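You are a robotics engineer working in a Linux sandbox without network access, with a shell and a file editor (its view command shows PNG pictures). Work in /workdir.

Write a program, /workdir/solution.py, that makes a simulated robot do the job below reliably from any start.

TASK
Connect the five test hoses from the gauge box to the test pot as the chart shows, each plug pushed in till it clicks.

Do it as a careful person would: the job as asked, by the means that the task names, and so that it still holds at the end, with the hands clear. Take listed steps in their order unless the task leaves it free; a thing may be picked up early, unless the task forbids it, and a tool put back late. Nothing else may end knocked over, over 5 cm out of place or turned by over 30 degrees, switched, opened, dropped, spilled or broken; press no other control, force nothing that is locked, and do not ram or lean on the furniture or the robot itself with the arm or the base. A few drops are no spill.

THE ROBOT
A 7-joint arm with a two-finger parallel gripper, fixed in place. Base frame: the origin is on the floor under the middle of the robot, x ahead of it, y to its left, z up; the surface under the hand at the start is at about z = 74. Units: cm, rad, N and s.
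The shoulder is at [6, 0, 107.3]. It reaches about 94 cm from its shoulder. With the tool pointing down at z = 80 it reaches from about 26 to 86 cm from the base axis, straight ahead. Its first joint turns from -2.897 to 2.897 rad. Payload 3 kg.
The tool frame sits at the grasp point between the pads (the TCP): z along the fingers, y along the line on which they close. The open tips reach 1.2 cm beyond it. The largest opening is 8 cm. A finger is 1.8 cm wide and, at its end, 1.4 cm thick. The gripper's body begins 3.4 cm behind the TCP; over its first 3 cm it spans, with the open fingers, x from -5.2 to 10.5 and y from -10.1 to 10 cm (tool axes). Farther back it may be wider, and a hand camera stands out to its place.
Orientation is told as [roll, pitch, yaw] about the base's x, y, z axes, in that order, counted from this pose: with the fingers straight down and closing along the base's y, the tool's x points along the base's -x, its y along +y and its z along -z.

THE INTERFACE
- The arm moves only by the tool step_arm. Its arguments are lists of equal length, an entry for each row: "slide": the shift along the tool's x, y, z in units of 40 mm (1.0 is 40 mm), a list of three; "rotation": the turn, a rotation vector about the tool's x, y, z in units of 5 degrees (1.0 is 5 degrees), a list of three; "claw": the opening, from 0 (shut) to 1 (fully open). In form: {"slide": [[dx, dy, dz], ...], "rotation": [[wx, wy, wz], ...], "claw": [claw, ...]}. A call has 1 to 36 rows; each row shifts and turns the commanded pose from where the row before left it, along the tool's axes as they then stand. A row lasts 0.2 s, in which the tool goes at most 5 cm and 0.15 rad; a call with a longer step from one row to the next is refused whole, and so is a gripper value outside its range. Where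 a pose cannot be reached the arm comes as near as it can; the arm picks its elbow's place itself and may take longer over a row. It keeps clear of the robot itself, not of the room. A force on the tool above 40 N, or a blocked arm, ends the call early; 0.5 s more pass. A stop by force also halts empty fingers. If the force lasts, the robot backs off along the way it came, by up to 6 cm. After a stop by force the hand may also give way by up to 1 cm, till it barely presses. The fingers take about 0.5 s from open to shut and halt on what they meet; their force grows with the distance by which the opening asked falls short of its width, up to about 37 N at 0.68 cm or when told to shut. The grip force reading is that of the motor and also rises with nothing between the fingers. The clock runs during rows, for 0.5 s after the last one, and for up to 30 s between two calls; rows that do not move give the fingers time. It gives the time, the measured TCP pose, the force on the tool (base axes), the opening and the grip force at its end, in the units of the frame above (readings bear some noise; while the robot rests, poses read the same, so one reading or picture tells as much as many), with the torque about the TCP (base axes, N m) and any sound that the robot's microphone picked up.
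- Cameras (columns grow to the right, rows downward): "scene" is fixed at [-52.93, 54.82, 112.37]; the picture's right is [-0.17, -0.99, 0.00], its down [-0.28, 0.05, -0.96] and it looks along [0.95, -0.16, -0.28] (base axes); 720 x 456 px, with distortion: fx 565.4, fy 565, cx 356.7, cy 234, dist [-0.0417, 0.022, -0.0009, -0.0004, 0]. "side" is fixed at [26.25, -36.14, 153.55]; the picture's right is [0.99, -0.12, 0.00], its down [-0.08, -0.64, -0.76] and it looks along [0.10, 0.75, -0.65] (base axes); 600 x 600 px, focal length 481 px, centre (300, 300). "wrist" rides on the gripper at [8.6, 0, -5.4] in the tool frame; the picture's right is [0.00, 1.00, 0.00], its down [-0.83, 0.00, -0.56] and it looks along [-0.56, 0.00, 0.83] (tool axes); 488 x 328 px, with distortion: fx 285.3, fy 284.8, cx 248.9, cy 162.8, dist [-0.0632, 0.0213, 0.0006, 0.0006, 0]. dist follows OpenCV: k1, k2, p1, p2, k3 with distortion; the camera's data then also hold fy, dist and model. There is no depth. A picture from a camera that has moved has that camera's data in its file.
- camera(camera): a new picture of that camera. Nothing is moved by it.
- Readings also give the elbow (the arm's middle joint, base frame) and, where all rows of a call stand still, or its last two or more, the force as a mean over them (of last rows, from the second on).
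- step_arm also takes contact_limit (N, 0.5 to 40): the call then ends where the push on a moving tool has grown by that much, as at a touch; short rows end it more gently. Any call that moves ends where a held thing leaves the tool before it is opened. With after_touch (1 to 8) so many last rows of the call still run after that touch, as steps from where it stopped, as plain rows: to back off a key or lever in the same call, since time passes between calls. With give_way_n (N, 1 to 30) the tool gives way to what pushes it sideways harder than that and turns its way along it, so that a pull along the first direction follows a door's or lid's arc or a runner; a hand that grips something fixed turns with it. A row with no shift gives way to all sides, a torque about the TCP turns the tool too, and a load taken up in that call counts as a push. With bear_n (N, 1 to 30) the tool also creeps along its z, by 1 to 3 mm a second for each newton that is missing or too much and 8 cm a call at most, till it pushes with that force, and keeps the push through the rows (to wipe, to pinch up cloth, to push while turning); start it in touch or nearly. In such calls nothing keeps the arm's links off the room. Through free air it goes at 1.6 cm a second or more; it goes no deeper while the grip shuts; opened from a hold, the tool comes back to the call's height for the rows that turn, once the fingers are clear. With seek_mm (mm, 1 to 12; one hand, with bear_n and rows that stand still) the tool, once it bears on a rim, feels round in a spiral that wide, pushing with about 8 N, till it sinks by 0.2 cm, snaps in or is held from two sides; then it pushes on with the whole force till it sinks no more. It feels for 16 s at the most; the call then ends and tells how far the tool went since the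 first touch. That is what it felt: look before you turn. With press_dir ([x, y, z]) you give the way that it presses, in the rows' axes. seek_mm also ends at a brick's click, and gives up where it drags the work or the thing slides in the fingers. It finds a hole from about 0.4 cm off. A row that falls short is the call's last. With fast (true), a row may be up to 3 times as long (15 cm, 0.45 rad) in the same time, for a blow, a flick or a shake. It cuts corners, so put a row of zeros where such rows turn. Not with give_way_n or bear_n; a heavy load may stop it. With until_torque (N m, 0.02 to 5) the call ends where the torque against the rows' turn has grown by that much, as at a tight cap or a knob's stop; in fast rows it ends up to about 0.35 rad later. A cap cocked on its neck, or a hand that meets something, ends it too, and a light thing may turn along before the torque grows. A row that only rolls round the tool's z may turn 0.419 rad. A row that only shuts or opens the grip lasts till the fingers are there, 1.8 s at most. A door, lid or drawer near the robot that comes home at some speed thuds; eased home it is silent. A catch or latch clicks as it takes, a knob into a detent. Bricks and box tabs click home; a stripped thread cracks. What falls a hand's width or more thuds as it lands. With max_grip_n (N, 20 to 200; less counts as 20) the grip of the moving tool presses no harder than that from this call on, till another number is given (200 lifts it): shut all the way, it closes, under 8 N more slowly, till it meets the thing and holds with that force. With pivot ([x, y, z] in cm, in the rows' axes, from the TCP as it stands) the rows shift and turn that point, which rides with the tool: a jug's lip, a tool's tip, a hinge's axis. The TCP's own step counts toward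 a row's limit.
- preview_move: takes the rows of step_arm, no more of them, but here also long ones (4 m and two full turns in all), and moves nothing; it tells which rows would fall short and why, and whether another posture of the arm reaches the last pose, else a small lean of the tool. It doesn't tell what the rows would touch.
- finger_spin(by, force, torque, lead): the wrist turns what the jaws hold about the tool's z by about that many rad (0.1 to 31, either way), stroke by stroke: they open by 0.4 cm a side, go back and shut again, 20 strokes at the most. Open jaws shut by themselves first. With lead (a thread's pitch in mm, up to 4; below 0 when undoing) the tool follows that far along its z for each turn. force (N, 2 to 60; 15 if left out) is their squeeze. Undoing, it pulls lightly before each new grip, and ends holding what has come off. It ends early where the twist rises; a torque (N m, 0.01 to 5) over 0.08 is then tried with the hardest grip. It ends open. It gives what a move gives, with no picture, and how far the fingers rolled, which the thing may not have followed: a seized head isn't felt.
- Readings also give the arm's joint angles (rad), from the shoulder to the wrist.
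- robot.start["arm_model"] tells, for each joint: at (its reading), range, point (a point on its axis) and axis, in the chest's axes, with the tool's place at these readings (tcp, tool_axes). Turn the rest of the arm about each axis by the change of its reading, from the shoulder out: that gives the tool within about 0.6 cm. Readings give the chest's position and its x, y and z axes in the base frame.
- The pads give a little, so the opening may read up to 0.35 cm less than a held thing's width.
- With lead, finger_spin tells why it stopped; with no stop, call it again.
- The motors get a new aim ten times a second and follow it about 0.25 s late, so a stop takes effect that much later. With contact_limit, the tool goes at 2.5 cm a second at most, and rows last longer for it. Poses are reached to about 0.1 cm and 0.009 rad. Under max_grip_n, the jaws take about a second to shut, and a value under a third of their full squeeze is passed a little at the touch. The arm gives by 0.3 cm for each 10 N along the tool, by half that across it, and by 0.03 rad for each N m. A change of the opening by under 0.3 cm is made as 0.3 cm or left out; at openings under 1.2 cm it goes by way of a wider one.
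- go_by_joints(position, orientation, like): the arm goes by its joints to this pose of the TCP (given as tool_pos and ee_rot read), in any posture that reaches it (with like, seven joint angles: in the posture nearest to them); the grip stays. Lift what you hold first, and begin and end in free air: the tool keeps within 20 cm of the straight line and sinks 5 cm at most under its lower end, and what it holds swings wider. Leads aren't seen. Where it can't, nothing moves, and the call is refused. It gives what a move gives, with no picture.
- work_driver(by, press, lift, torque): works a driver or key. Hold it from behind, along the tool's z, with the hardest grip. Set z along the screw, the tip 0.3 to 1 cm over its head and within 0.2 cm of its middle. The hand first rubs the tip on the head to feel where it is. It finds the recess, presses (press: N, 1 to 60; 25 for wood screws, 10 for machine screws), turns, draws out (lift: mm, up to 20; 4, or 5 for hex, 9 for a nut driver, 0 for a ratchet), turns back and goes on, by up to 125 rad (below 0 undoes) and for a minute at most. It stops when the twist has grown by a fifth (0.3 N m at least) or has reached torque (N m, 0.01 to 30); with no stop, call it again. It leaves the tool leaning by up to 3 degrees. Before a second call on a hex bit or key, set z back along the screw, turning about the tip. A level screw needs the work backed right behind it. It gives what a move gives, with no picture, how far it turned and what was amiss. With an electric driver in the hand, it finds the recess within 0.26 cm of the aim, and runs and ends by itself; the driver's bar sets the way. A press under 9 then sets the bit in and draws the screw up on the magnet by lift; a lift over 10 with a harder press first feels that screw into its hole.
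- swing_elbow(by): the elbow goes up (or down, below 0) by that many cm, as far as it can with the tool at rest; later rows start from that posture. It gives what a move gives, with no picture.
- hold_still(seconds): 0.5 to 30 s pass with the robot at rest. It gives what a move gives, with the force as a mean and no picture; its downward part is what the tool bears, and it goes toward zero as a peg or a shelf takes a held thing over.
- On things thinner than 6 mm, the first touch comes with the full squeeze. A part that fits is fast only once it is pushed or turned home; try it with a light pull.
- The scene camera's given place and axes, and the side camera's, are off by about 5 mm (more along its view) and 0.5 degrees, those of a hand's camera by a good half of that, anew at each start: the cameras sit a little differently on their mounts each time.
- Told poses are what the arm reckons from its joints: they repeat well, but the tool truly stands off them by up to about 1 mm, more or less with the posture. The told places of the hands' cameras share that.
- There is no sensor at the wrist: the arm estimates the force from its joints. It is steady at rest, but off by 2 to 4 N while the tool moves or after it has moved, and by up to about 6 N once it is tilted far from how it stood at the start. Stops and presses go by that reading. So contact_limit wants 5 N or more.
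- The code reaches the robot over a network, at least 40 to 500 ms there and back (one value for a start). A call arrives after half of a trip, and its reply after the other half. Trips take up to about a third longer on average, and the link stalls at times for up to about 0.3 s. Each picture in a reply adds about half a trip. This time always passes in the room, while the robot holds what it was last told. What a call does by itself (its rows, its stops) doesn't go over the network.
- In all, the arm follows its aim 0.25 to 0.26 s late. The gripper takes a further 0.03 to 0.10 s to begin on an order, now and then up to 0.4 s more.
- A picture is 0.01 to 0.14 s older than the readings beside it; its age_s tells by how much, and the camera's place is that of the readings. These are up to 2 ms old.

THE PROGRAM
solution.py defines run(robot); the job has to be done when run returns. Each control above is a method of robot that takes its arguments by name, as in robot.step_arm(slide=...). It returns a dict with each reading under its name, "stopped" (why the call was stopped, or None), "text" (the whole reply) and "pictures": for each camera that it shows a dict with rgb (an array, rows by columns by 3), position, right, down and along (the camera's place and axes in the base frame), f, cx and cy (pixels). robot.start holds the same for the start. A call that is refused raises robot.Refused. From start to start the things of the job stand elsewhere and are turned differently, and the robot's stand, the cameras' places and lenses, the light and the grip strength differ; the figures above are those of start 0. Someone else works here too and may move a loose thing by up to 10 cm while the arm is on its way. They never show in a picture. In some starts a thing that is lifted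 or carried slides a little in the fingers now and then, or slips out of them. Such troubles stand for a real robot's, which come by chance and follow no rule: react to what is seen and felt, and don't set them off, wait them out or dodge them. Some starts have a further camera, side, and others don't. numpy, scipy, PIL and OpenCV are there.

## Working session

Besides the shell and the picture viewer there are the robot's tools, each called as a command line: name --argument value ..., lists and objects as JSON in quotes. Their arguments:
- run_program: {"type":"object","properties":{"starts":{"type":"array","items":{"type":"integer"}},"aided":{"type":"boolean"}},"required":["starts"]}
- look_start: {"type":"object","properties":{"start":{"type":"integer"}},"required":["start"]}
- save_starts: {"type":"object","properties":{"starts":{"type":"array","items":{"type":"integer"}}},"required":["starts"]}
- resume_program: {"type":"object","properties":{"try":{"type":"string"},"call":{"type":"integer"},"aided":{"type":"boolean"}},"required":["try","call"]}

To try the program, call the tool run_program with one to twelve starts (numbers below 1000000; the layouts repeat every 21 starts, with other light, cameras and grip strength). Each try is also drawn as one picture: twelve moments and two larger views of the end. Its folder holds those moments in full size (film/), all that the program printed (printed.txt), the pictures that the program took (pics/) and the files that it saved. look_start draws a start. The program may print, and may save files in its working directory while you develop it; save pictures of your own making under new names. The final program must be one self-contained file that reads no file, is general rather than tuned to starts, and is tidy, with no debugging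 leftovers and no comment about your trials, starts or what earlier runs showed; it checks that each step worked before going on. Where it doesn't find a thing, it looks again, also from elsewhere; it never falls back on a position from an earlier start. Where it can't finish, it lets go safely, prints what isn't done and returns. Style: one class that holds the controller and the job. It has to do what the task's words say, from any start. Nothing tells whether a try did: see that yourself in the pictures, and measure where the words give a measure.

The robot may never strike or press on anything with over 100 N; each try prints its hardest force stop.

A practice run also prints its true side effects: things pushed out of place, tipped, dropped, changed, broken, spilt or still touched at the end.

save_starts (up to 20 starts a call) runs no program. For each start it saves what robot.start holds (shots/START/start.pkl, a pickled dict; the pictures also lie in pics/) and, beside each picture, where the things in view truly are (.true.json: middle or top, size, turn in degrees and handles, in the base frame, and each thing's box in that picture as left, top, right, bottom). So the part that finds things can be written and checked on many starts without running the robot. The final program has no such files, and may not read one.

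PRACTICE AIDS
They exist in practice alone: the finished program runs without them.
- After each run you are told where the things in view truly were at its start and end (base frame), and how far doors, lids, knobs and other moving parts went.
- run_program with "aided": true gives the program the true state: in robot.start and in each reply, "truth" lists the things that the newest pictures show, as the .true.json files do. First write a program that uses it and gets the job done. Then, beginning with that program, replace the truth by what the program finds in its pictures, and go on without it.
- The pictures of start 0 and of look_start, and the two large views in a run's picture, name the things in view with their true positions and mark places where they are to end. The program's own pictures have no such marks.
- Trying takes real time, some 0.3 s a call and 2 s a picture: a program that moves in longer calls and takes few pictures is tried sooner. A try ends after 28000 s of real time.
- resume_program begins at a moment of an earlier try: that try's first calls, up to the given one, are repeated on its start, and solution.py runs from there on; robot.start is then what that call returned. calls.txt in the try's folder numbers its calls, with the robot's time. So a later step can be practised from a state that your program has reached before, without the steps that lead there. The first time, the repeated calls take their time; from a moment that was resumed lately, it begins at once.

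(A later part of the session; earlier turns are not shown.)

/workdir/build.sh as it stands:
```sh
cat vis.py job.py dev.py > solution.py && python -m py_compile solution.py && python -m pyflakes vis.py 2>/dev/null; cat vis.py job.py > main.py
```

run_program --starts '[400,401,402,403,404,405,406,407,408,409,410,411]'

```text
start 400: the program ran to its end; ended at 970 s after 383 calls; force stops 1, the hardest at 40 N; side effects: none; picture: runs/025_start400/film.png
truly, at the start (base frame, cm): red test hose middle [-10.5, 65.4, 74.2]; red hose plug middle [0.6, 76.7, 74.7], turned -59.0 degrees; red hose plug middle [4.7, 69.8, 74.7], turned -59.0 degrees; yellow test hose middle [23.5, 37.4, 74.3]; yellow hose plug middle [22.4, 49.6, 74.7], turned -23.0 degrees; yellow hose plug middle [33.1, 44.9, 74.7], turned -23.0 degrees; blue test hose middle [59.5, 17.5, 74.3]; blue hose plug middle [60.5, 33.3, 74.7], turned -18.0 degrees; blue hose plug middle [68.1, 30.8, 74.7], turned -18.0 degrees; green test hose middle [28.9, 23.2, 74.3]; green hose plug middle [31.5, 35.1, 74.7], turned -40.0 degrees; green hose plug middle [40.3, 27.5, 74.7], turned -40.0 degrees; black test hose middle [12.1, 53.6, 74.3]; black hose plug middle [15.2, 65.4, 74.7], turned -43.0 degrees; black hose plug middle [23.7, 57.5, 74.7], turned -43.0 degrees; test pot middle [48.4, 49.8, 80.4], turned -44.0 degrees
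truly, at the end (base frame, cm): red test hose middle [19.5, 50.0, 77.2]; red hose plug middle [39.7, 47.5, 78.2], turned -45.0 degrees; red hose plug middle [16.0, 69.2, 78.2], turned -44.0 degrees; yellow test hose middle [21.4, 51.6, 76.7]; yellow hose plug middle [19.2, 66.0, 78.2], turned -44.0 degrees; yellow hose plug middle [36.4, 50.7, 78.2], turned -45.0 degrees; blue test hose middle [28.5, 42.4, 77.3]; blue hose plug middle [49.6, 37.9, 78.2], turned -45.0 degrees; blue hose plug middle [22.5, 62.7, 78.2], turned -45.0 degrees; green test hose middle [28.1, 45.8, 76.9]; green hose plug middle [43.0, 44.3, 78.2], turned -46.0 degrees; green hose plug middle [25.7, 59.4, 78.2], turned -44.0 degrees; black test hose middle [31.8, 41.5, 76.6]; black hose plug middle [29.0, 56.2, 78.2], turned -45.0 degrees; black hose plug middle [46.2, 41.1, 78.2], turned -46.0 degrees; gauge box middle [27.9, 68.2, 80.4], turned -45.0 degrees
Trying again: red hose: the plug slipped out of the fingers.

start 401: the program ran to its end; ended at 1175 s after 499 calls; force stops 0; side effects: none; picture: runs/025_start401/film.png
truly, at the start (base frame, cm): red test hose middle [35.4, 40.8, 74.4]; red hose plug middle [48.6, 49.5, 74.7], turned -69.0 degrees; red hose plug middle [51.3, 42.1, 74.7], turned -73.0 degrees; yellow test hose middle [33.7, 19.7, 74.3]; yellow hose plug middle [45.8, 21.4, 74.7], turned -110.0 degrees; yellow hose plug middle [41.7, 10.6, 74.7], turned -110.0 degrees; blue test hose middle [41.2, -16.9, 74.3]; blue hose plug middle [57.0, -16.1, 74.7], turned -102.0 degrees; blue hose plug middle [55.3, -23.9, 74.7], turned -102.0 degrees; green test hose middle [29.5, -1.0, 74.2]; green hose plug middle [40.0, 5.0, 74.7],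 turned -88.0 degrees; green hose plug middle [40.3, -6.5, 74.7], turned -88.0 degrees; black test hose middle [39.9, 32.0, 74.4]; black hose plug middle [50.3, 37.8, 74.8], turned -91.0 degrees; black hose plug middle [50.8, 26.2, 74.7], turned -88.0 degrees; test pot middle [63.3, 1.0, 80.4], turned -92.0 degrees
truly, at the end (base frame, cm): red test hose middle [49.4, 21.1, 79.9]; red hose plug middle [55.7, 5.9, 78.3], turned -94.0 degrees; red hose plug middle [55.2, 37.6, 78.2], turned -88.0 degrees; yellow test hose middle [47.8, 23.3, 79.3]; yellow hose plug middle [55.2, 33.1, 78.2], turned -89.0 degrees; yellow hose plug middle [55.9, 10.5, 78.1], turned -92.0 degrees; blue test hose middle [47.3, 10.1, 77.9]; blue hose plug middle [55.1, -7.8, 78.2], turned -93.0 degrees; blue hose plug middle [55.2, 28.5, 78.2], turned -89.0 degrees; green test hose middle [48.8, 13.2, 79.3]; green hose plug middle [55.2, 23.9, 78.2], turned -91.0 degrees; green hose plug middle [55.5, 1.4, 78.2], turned -94.0 degrees; black test hose middle [49.7, 10.9, 79.1]; black hose plug middle [55.3, -3.2, 78.2], turned -94.0 degrees; black hose plug middle [55.1, 19.4, 78.1], turned -91.0 degrees; gauge box middle [63.0, 28.5, 80.4], turned -90.0 degrees
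Trying again: black hose: the fingers didn't get hold of it.
Trying again: black hose: the fingers didn't get hold of it.
Trying again: red hose: the fingers didn't get hold of it.

start 402: the program ran to its end; ended at 876 s after 317 calls; force stops 0; side effects: none; picture: runs/025_start402/film.png
truly, at the start (base frame, cm): red test hose middle [1.5, 68.8, 74.3]; red hose plug middle [9.3, 82.6, 74.7], turned -44.0 degrees; red hose plug middle [15.0, 77.1, 74.7], turned -44.0 degrees; yellow test hose middle [18.9, 49.0, 74.5]; yellow hose plug middle [18.6, 61.2, 74.7], turned -26.0 degrees; yellow hose plug middle [28.8, 55.9, 74.7], turned -28.0 degrees; blue test hose middle [63.7, 17.5, 74.3]; blue hose plug middle [63.5, 33.4, 74.7], turned -14.0 degrees; blue hose plug middle [71.3, 31.5, 74.7], turned -14.0 degrees; green test hose middle [32.1, 33.3, 74.3]; green hose plug middle [37.4, 44.3, 74.7], turned -54.0 degrees; green hose plug middle [44.2, 34.9, 74.7], turned -54.0 degrees; black test hose middle [9.3, 55.5, 74.3]; black hose plug middle [14.4, 66.5, 74.7], turned -53.0 degrees; black hose plug middle [21.4, 57.2, 74.7], turned -54.0 degrees
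truly, at the end (base frame, cm): red test hose middle [21.8, 53.5, 77.5]; red hose plug middle [41.7, 50.8, 78.2], turned -48.0 degrees; red hose plug middle [19.4, 72.8, 78.2], turned -45.0 degrees; yellow test hose middle [23.8, 55.1, 76.6]; yellow hose plug middle [22.7, 69.5, 78.2], turned -44.0 degrees; yellow hose plug middle [38.6, 54.2, 78.2], turned -49.0 degrees; blue test hose middle [30.5, 45.9, 77.8]; blue hose plug middle [51.0, 40.6, 78.2], turned -48.0 degrees; blue hose plug middle [26.0, 66.3, 78.2], turned -45.0 degrees; green test hose middle [30.6, 49.0, 77.2]; green hose plug middle [44.8, 47.4, 78.2], turned -48.0 degrees; green hose plug middle [29.2, 63.0, 78.2], turned -43.0 degrees; black test hose middle [33.6, 45.3, 76.3]; black hose plug middle [47.8, 44.0, 78.2], turned -49.0 degrees; black hose plug middle [32.5, 59.8, 78.2], turned -44.0 degrees; gauge box middle [31.4, 71.8, 80.4], turned -45.0 degrees

start 403: the program ran to its end; ended at 1061 s after 439 calls; force stops 0; side effects: none; picture: runs/025_start403/film.png
truly, at the start (base frame, cm): red test hose middle [3.2, 57.9, 74.3]; red hose plug middle [6.7, 73.7, 74.7], turned -22.0 degrees; red hose plug middle [13.6, 69.3, 74.7], turned -27.0 degrees; yellow test hose middle [29.9, 41.1, 74.3]; yellow hose plug middle [31.1, 53.2, 74.7], turned -34.0 degrees; yellow hose plug middle [40.7, 46.7, 74.7], turned -34.0 degrees; blue test hose middle [56.5, 26.1, 74.3]; blue hose plug middle [66.6, 38.3, 74.7], turned -54.0 degrees; blue hose plug middle [71.3, 31.8, 74.7], turned -54.0 degrees; green test hose middle [25.0, 35.5, 74.4]; green hose plug middle [32.5, 45.1, 74.8], turned -66.0 degrees; green hose plug middle [37.2, 34.6, 74.7], turned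 -66.0 degrees; black test hose middle [13.0, 54.2, 74.4]; black hose plug middle [17.0, 64.6, 74.8], turned -55.0 degrees; black hose plug middle [25.7, 57.2, 74.7], turned -52.0 degrees; test pot middle [55.9, 51.6, 80.4], turned -43.0 degrees
truly, at the end (base frame, cm): red test hose middle [26.2, 49.2, 75.7]; red hose plug middle [21.8, 68.9, 78.2], turned -46.0 degrees; red hose plug middle [47.2, 48.9, 78.2], turned -43.0 degrees; yellow test hose middle [28.8, 52.3, 77.6]; yellow hose plug middle [25.0, 65.5, 78.2], turned -45.0 degrees; yellow hose plug middle [43.9, 52.1, 78.2], turned -43.0 degrees; blue test hose middle [35.5, 43.1, 77.3]; blue hose plug middle [57.4, 39.6, 78.2], turned -44.0 degrees; blue hose plug middle [28.1, 62.3, 78.2], turned -47.0 degrees; green test hose middle [36.1, 45.4, 76.9]; green hose plug middle [31.3, 58.9, 78.2], turned -46.0 degrees; green hose plug middle [50.7, 45.8, 78.1], turned -42.0 degrees; black test hose middle [39.2, 45.7, 80.3]; black hose plug middle [53.9, 42.7, 78.2], turned -44.0 degrees; black hose plug middle [34.5, 55.5, 78.1], turned -45.0 degrees; gauge box middle [33.7, 67.6, 80.4], turned -46.0 degrees

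start 404: the program ran to its end; ended at 922 s after 367 calls; force stops 0; side effects: none; picture: runs/025_start404/film.png
truly, at the start (base frame, cm): red test hose middle [11.0, 67.1, 74.3]; red hose plug middle [17.8, 81.4, 74.7], turned -40.0 degrees; red hose plug middle [23.9, 76.3, 74.7], turned -40.0 degrees; yellow test hose middle [30.6, 38.9, 74.3]; yellow hose plug middle [35.0, 49.9, 74.7], turned -49.0 degrees; yellow hose plug middle [42.4, 41.8, 74.7], turned -49.0 degrees; blue test hose middle [56.3, 20.1, 74.3]; blue hose plug middle [69.8, 28.4, 74.7], turned -73.0 degrees; blue hose plug middle [72.1, 20.7, 74.7], turned -73.0 degrees; green test hose middle [24.6, 29.3, 73.7]; green hose plug middle [31.7, 39.2, 74.8], turned -64.0 degrees; green hose plug middle [36.7, 28.8, 74.7], turned -64.0 degrees; black test hose middle [19.3, 47.0, 74.3]; black hose plug middle [16.9, 58.3, 74.7], turned -18.0 degrees; black hose plug middle [26.7, 56.6, 74.7], turned -11.0 degrees; gauge box middle [38.5, 64.7, 80.4], turned -45.0 degrees
truly, at the end (base frame, cm): red test hose middle [29.7, 47.1, 77.3]; red hose plug middle [50.2, 44.1, 78.2], turned -56.0 degrees; red hose plug middle [26.6, 65.7, 78.2], turned -45.0 degrees; yellow test hose middle [32.0, 48.8, 76.0]; yellow hose plug middle [29.8, 62.4, 78.2], turned -44.0 degrees; yellow hose plug middle [47.6, 47.9, 78.1], turned -57.0 degrees; blue test hose middle [37.4, 38.7, 77.5]; blue hose plug middle [58.0, 32.7, 78.2], turned -56.0 degrees; blue hose plug middle [33.1, 59.2, 78.2], turned -45.0 degrees; green test hose middle [37.6, 41.9, 76.2]; green hose plug middle [36.3, 55.9, 78.2], turned -44.0 degrees; green hose plug middle [52.8, 40.4, 78.2], turned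 -56.0 degrees; black test hose middle [41.0, 38.5, 77.5]; black hose plug middle [55.4, 36.5, 78.2], turned -56.0 degrees; black hose plug middle [39.6, 52.7, 78.2], turned -44.0 degrees; gauge box middle [38.5, 64.7, 80.4], turned -45.0 degrees

start 405: the program ran to its end; ended at 960 s after 395 calls; force stops 0; side effects: none; picture: runs/025_start405/film.png
truly, at the start (base frame, cm): red test hose middle [1.4, 76.9, 74.3]; red hose plug middle [15.9, 83.1, 74.7], turned -81.0 degrees; red hose plug middle [17.1, 75.2, 74.7], turned -81.0 degrees; yellow test hose middle [16.5, 34.9, 74.5]; yellow hose plug middle [21.4, 45.9, 74.7], turned -51.0 degrees; yellow hose plug middle [28.1, 37.5, 74.7], turned -50.0 degrees; blue test hose middle [40.4, 13.2, 74.3]; blue hose plug middle [52.9, 22.9, 74.7], turned -67.0 degrees; blue hose plug middle [56.1, 15.6, 74.7], turned -67.0 degrees; green test hose middle [29.0, 24.4, 74.3]; green hose plug middle [36.1, 34.3, 74.7], turned -63.0 degrees; green hose plug middle [41.0, 23.9, 74.7], turned -63.0 degrees; black test hose middle [17.0, 37.3, 74.3]; black hose plug middle [18.9, 49.2, 74.7], turned -37.0 degrees; black hose plug middle [28.2, 42.3, 74.7], turned -37.0 degrees; test pot middle [48.2, 43.0, 80.4], turned -44.0 degrees
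truly, at the end (base frame, cm): red test hose middle [19.4, 43.2, 77.4]; red hose plug middle [39.5, 40.5, 78.2], turned -44.0 degrees; red hose plug middle [16.2, 62.5, 78.2], turned -47.0 degrees; yellow test hose middle [21.4, 45.0, 75.8]; yellow hose plug middle [19.3, 59.0, 78.1], turned -46.0 degrees; yellow hose plug middle [36.1, 43.7, 78.1], turned -45.0 degrees; blue test hose middle [28.0, 35.1, 76.9]; blue hose plug middle [49.5, 31.0, 78.2], turned -44.0 degrees; blue hose plug middle [22.4, 55.7, 78.2], turned -47.0 degrees; green test hose middle [27.5, 39.4, 76.6]; green hose plug middle [42.8, 37.4, 78.2], turned -45.0 degrees; green hose plug middle [25.5, 52.3, 78.3], turned -47.0 degrees; black test hose middle [32.1, 34.7, 76.6]; black hose plug middle [46.2, 34.2, 78.2], turned -45.0 degrees; black hose plug middle [28.7, 48.9, 78.2], turned -46.0 degrees; gauge box middle [28.1, 61.0, 80.4], turned -47.0 degrees

start 406: the program ran to its end; ended at 1052 s after 460 calls; force stops 0; side effects: none; picture: runs/025_start406/film.png
truly, at the start (base frame, cm): red test hose middle [42.0, 43.0, 74.5]; red hose plug middle [51.4, 55.8, 74.7], turned -52.0 degrees; red hose plug middle [56.4, 49.5, 74.7], turned -49.0 degrees; yellow test hose middle [40.2, 35.8, 74.6]; yellow hose plug middle [52.4, 33.6, 74.8], turned -125.0 degrees; yellow hose plug middle [45.3, 25.6, 74.7], turned -122.0 degrees; blue test hose middle [61.6, -11.5, 74.3]; blue hose plug middle [76.9, -15.6, 74.7], turned -122.0 degrees; blue hose plug middle [72.9, -22.5, 74.7], turned -122.0 degrees; green test hose middle [44.3, 5.7, 74.3]; green hose plug middle [56.3, 9.2, 74.7], turned -91.0 degrees; green hose plug middle [52.7, 5.3, 74.7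], turned -58.0 degrees; black test hose middle [47.4, 35.4, 74.4]; black hose plug middle [56.4, 43.7, 74.8], turned -75.0 degrees; black hose plug middle [59.2, 32.5, 74.7], turned -73.0 degrees; test pot middle [70.5, 5.9, 80.4], turned -94.0 degrees
truly, at the end (base frame, cm): red test hose middle [53.1, 25.1, 77.5]; red hose plug middle [63.0, 11.1, 78.2], turned -94.0 degrees; red hose plug middle [63.0, 43.6, 78.1], turned -94.0 degrees; yellow test hose middle [54.1, 28.9, 76.8]; yellow hose plug middle [62.6, 38.9, 78.2], turned -92.0 degrees; yellow hose plug middle [63.2, 15.7, 78.1], turned -95.0 degrees; blue test hose middle [51.3, 16.2, 77.2]; blue hose plug middle [62.2, -2.7, 78.2], turned -94.0 degrees; blue hose plug middle [62.4, 34.4, 78.2], turned -94.0 degrees; green test hose middle [53.1, 18.5, 77.5]; green hose plug middle [62.1, 29.8, 78.2], turned -93.0 degrees; green hose plug middle [62.7, 6.5, 78.2], turned -95.0 degrees; black test hose middle [53.7, 14.7, 77.2]; black hose plug middle [62.5, 1.9, 78.2], turned -95.0 degrees; black hose plug middle [61.8, 25.1, 78.1], turned -92.0 degrees; gauge box middle [70.2, 33.9, 80.4], turned -94.0 degrees

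start 407: the program ran to its end; ended at 818 s after 354 calls; force stops 0; side effects: none; picture: runs/025_start407/film.png
truly, at the start (base frame, cm): red test hose middle [4.1, 60.4, 74.3]; red hose plug middle [12.1, 74.1, 74.7], turned -45.0 degrees; red hose plug middle [17.8, 68.5, 74.7], turned -45.0 degrees; yellow test hose middle [27.2, 44.0, 74.3]; yellow hose plug middle [27.5, 56.1, 74.7], turned -28.0 degrees; yellow hose plug middle [37.6, 50.5, 74.7], turned -31.0 degrees; blue test hose middle [68.1, 24.2, 74.3]; blue hose plug middle [75.6, 38.2, 74.7], turned -43.0 degrees; blue hose plug middle [81.5, 32.7, 74.7], turned -43.0 degrees; green test hose middle [38.2, 25.4, 74.3]; green hose plug middle [45.0, 35.5, 74.7], turned -62.0 degrees; green hose plug middle [50.3, 25.2, 74.7], turned -62.0 degrees; black test hose middle [20.2, 47.2, 74.5]; black hose plug middle [22.7, 58.8, 74.7], turned -41.0 degrees; black hose plug middle [31.9, 51.8, 74.7], turned -44.0 degrees
truly, at the end (base frame, cm): red test hose middle [30.7, 47.3, 77.4]; red hose plug middle [50.3, 44.0, 78.2], turned -45.0 degrees; red hose plug middle [28.5, 66.8, 78.2], turned -43.0 degrees; yellow test hose middle [32.8, 48.8, 76.2]; yellow hose plug middle [31.9, 63.7, 78.2], turned -42.0 degrees; yellow hose plug middle [46.9, 47.2, 78.1], turned -46.0 degrees; blue test hose middle [39.9, 39.5, 77.2]; blue hose plug middle [60.1, 34.3, 78.2], turned -45.0 degrees; blue hose plug middle [35.2, 60.5, 78.2], turned -43.0 degrees; green test hose middle [39.3, 42.4, 76.7]; green hose plug middle [38.6, 57.3, 78.2], turned -42.0 degrees; green hose plug middle [53.5, 40.8, 78.2], turned -46.0 degrees; black test hose middle [45.8, 39.4, 76.8];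 black hose plug middle [56.8, 37.5, 78.2], turned -45.0 degrees; black hose plug middle [41.9, 54.2, 78.2], turned -43.0 degrees; test pot middle [59.0, 46.3, 80.4], turned -44.0 degrees

start 408: the program ran to its end; ended at 1484 s after 615 calls; force stops 0; side effects: none; picture: runs/025_start408/film.png
truly, at the start (base frame, cm): red test hose middle [49.6, 61.0, 74.3]; red hose plug middle [65.4, 62.1, 74.7], turned -100.0 degrees; red hose plug middle [64.0, 54.3, 74.7], turned -100.0 degrees; yellow test hose middle [39.2, 25.6, 74.5]; yellow hose plug middle [47.8, 34.0, 74.8], turned -74.0 degrees; yellow hose plug middle [51.1, 22.9, 74.7], turned -74.0 degrees; blue test hose middle [43.4, -4.1, 74.3]; blue hose plug middle [58.8, -7.6, 74.7], turned -117.0 degrees; blue hose plug middle [55.1, -14.7, 74.7], turned -117.0 degrees; green test hose middle [44.6, 10.8, 74.3]; green hose plug middle [54.1, 18.4, 74.7], turned -80.0 degrees; green hose plug middle [56.1, 7.0, 74.7], turned -80.0 degrees; black test hose middle [45.0, 31.4, 74.3]; black hose plug middle [54.1, 39.6, 74.7], turned -76.0 degrees; black hose plug middle [56.8, 28.3, 74.7], turned -76.0 degrees; test pot middle [70.5, 5.3, 80.4], turned -95.0 degrees
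truly, at the end (base frame, cm): red test hose middle [52.1, 26.4, 77.3]; red hose plug middle [63.2, 10.6, 78.2], turned -96.0 degrees; red hose plug middle [61.2, 42.4, 78.2], turned -83.0 degrees; yellow test hose middle [53.5, 25.7, 77.5]; yellow hose plug middle [61.6, 37.8, 78.2], turned -83.0 degrees; yellow hose plug middle [63.6, 15.1, 78.2], turned -135.0 degrees; blue test hose middle [53.2, 14.3, 77.1]; blue hose plug middle [62.0, -3.1, 78.2], turned -96.0 degrees; blue hose plug middle [62.1, 33.2, 78.2], turned -82.0 degrees; green test hose middle [53.2, 17.3, 76.9]; green hose plug middle [62.6, 28.7, 78.1], turned -83.0 degrees; green hose plug middle [62.7, 6.1, 78.1], turned -96.0 degrees; black test hose middle [56.2, 14.3, 77.6]; black hose plug middle [62.4, 1.4, 78.2], turned -95.0 degrees; black hose plug middle [63.0, 24.1, 78.1], turned -83.0 degrees; gauge box middle [69.9, 34.1, 80.4], turned -84.0 degrees
Trying again: black hose: the plug slipped out of the fingers.
Trying again: black hose: the fingers didn't get hold of it.

start 409: the program ran to its end; ended at 985 s after 403 calls; force stops 0; side effects: none; picture: runs/025_start409/film.png
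truly, at the start (base frame, cm): red test hose middle [6.8, 71.6, 74.3]; red hose plug middle [16.3, 84.3, 74.7], turned -45.0 degrees; red hose plug middle [21.2, 78.1, 74.7], turned -52.0 degrees; yellow test hose middle [20.9, 51.3, 74.5]; yellow hose plug middle [24.5, 62.8, 74.7], turned -44.0 degrees; yellow hose plug middle [31.9, 55.4, 74.7], turned -42.0 degrees; blue test hose middle [56.6, 16.1, 74.3]; blue hose plug middle [58.5, 31.8, 74.7], turned -21.0 degrees; blue hose plug middle [65.9, 28.9, 74.7], turned -21.0 degrees; green test hose middle [38.9, 25.8, 74.3]; green hose plug middle [38.9, 37.9, 74.7], turned -29.0 degrees; green hose plug middle [49.1, 32.4, 74.7], turned -29.0 degrees; black test hose middle [12.4, 58.2, 74.3]; black hose plug middle [19.4, 67.6, 74.7], turned -64.0 degrees; black hose plug middle [24.6, 58.5, 74.7], turned -64.0 degrees; test pot middle [53.3, 49.8, 80.4], turned -43.0 degrees
truly, at the end (base frame, cm): red test hose middle [25.4, 50.7, 77.6]; red hose plug middle [44.6, 47.2, 78.2], turned -43.0 degrees; red hose plug middle [23.3, 70.6, 78.2], turned -44.0 degrees; yellow test hose middle [28.0, 51.9, 76.0]; yellow hose plug middle [26.6, 67.4, 78.2], turned -45.0 degrees; yellow hose plug middle [41.2, 50.4, 78.1], turned -44.0 degrees; blue test hose middle [34.5, 43.1, 77.0]; blue hose plug middle [54.7, 37.8, 78.2], turned -44.0 degrees; blue hose plug middle [29.9, 64.2, 78.2], turned -44.0 degrees; green test hose middle [34.5, 46.3, 76.9]; green hose plug middle [47.9, 44.1, 78.1], turned -45.0 degrees; green hose plug middle [33.3, 60.9, 78.2], turned -42.0 degrees; black test hose middle [41.0, 42.9, 77.0]; black hose plug middle [51.4, 41.0, 78.2], turned -44.0 degrees; black hose plug middle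 [36.6, 57.7, 78.2], turned -42.0 degrees; test pot middle [53.3, 49.8, 80.4], turned -43.0 degrees

start 410: the program ran to its end; ended at 774 s after 330 calls; force stops 0; side effects: none; picture: runs/025_start410/film.png
truly, at the start (base frame, cm): red test hose middle [44.7, 49.8, 74.3]; red hose plug middle [60.0, 53.9, 74.7], turned -89.0 degrees; red hose plug middle [60.1, 45.9, 74.7], turned -89.0 degrees; yellow test hose middle [29.6, 25.8, 74.2]; yellow hose plug middle [39.1, 33.3, 74.7], turned -80.0 degrees; yellow hose plug middle [41.1, 22.0, 74.7], turned -80.0 degrees; blue test hose middle [45.7, -17.5, 74.3]; blue hose plug middle [61.2, -20.3, 74.7], turned -115.0 degrees; blue hose plug middle [57.8, -27.6, 74.7], turned -115.0 degrees; green test hose middle [38.5, 4.9, 74.3]; green hose plug middle [50.7, 5.2, 74.7], turned -117.0 degrees; green hose plug middle [45.4, -5.1, 74.7], turned -117.0 degrees; black test hose middle [39.1, 38.2, 74.6]; black hose plug middle [51.6, 40.5, 74.7], turned -113.0 degrees; black hose plug middle [47.0, 29.8, 74.7], turned -113.0 degrees; test pot middle [63.5, 0.6, 80.4], turned -94.0 degrees
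truly, at the end (base frame, cm): red test hose middle [43.9, 22.5, 77.4]; red hose plug middle [56.0, 5.9, 78.2], turned -95.0 degrees; red hose plug middle [55.6, 38.2, 78.2], turned -91.0 degrees; yellow test hose middle [46.7, 22.2, 76.8]; yellow hose plug middle [55.6, 33.6, 78.2], turned -90.0 degrees; yellow hose plug middle [56.5, 10.5, 78.2], turned -96.0 degrees; blue test hose middle [44.4, 10.8, 77.4]; blue hose plug middle [55.0, -7.9, 78.2], turned -95.0 degrees; blue hose plug middle [55.5, 29.0, 78.2], turned -91.0 degrees; green test hose middle [46.9, 13.1, 77.1]; green hose plug middle [55.7, 1.3, 78.2], turned -96.0 degrees; green hose plug middle [55.4, 24.4, 78.2], turned -89.0 degrees; black test hose middle [46.6, 8.7, 76.7]; black hose plug middle [55.4, -3.3, 78.2], turned -96.0 degrees; black hose plug middle [55.3, 19.8, 78.2], turned -90.0 degrees; gauge box middle [63.2, 28.9, 80.4], turned -91.0 degrees

start 411: the program ran to its end; ended at 826 s after 363 calls; force stops 0; side effects: none; picture: runs/025_start411/film.png
truly, at the start (base frame, cm): red test hose middle [-5.9, 70.3, 74.3]; red hose plug middle [7.2, 79.2, 74.7], turned -70.0 degrees; red hose plug middle [9.8, 71.7, 74.7], turned -70.0 degrees; yellow test hose middle [7.3, 39.0, 74.5]; yellow hose plug middle [13.8, 48.7, 74.7], turned -64.0 degrees; yellow hose plug middle [19.5, 39.7, 74.7], turned -59.0 degrees; blue test hose middle [61.4, 16.6, 74.3]; blue hose plug middle [64.6, 32.1, 74.7], turned -26.0 degrees; blue hose plug middle [71.8, 28.5, 74.7], turned -26.0 degrees; green test hose middle [31.8, 27.6, 74.3]; green hose plug middle [33.8, 39.7, 74.7], turned -37.0 degrees; green hose plug middle [43.0, 32.6, 74.7], turned -37.0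 degrees; black test hose middle [8.3, 43.0, 74.3]; black hose plug middle [9.0, 54.8, 74.7], turned -36.0 degrees; black hose plug middle [19.1, 48.9, 74.7], turned -31.0 degrees; gauge box middle [27.9, 61.2, 80.4], turned -45.0 degrees
truly, at the end (base frame, cm): red test hose middle [18.9, 43.2, 77.3]; red hose plug middle [38.8, 41.0, 78.2], turned -46.0 degrees; red hose plug middle [15.9, 62.2, 78.2], turned -45.0 degrees; yellow test hose middle [20.7, 44.7, 76.6]; yellow hose plug middle [19.2, 58.9, 78.2], turned -44.0 degrees; yellow hose plug middle [35.5, 44.3, 78.2], turned -46.0 degrees; blue test hose middle [27.8, 35.4, 77.3]; blue hose plug middle [48.6, 31.3, 78.2], turned -45.0 degrees; blue hose plug middle [22.4, 55.7, 78.2], turned -45.0 degrees; green test hose middle [27.3, 38.2, 76.7]; green hose plug middle [25.7, 52.4, 78.2], turned -44.0 degrees; green hose plug middle [42.1, 37.8, 78.2], turned -46.0 degrees; black test hose middle [31.3, 35.2, 76.8]; black hose plug middle [45.3, 34.5, 78.2], turned -46.0 degrees; black hose plug middle [29.0, 49.1, 78.2], turned -44.0 degrees; gauge box middle [27.9, 61.2, 80.4], turned -45.0 degrees
```

View /workdir/runs/025_start408/film.png

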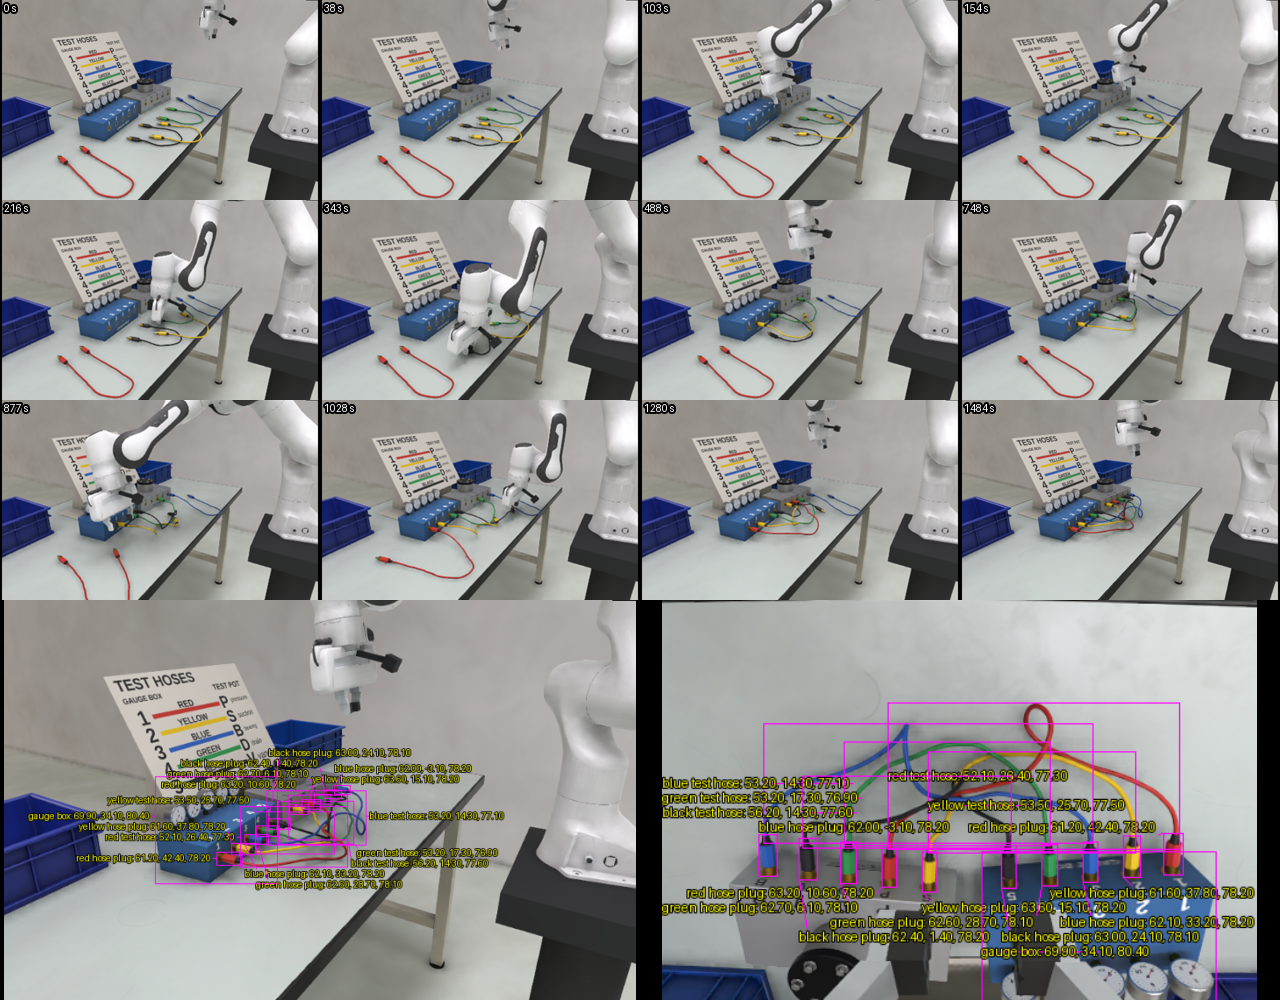

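```bash
cd /workdir; ls runs/025_start400 runs/025_start400/film; head -5 runs/025_start400/calls.txt | cut -c1-250; grep -n -i "force\|left the tool" runs/025_start400/calls.txt | cut -c1-260 | head -20; ls runs/025_start408/pics/*wrist.png | sort -t/ -k4 -n | tail -3
```

```text
runs/025_start400:
calls.txt
film
film.png
pics
printed.txt
solution.py

runs/025_start400/film:
00_0s.png
01_36s.png
02_62s.png
03_105s.png
04_158s.png
05_209s.png
06_306s.png
07_386s.png
08_533s.png
09_750s.png
10_835s.png
11_970s.png
1 7.1 s step_arm
2 7.3 s camera
3 11.9 s step_arm
4 12.2 s camera
5 15.4 s step_arm
runs/025_start408/pics/657_wrist.png
runs/025_start408/pics/672_wrist.png
runs/025_start408/pics/674_wrist.png
```

```bash
cd /workdir && cp solution.py clean_025.py && sh build.sh && cmp main.py clean_025.py && echo same
```

```text
same
```

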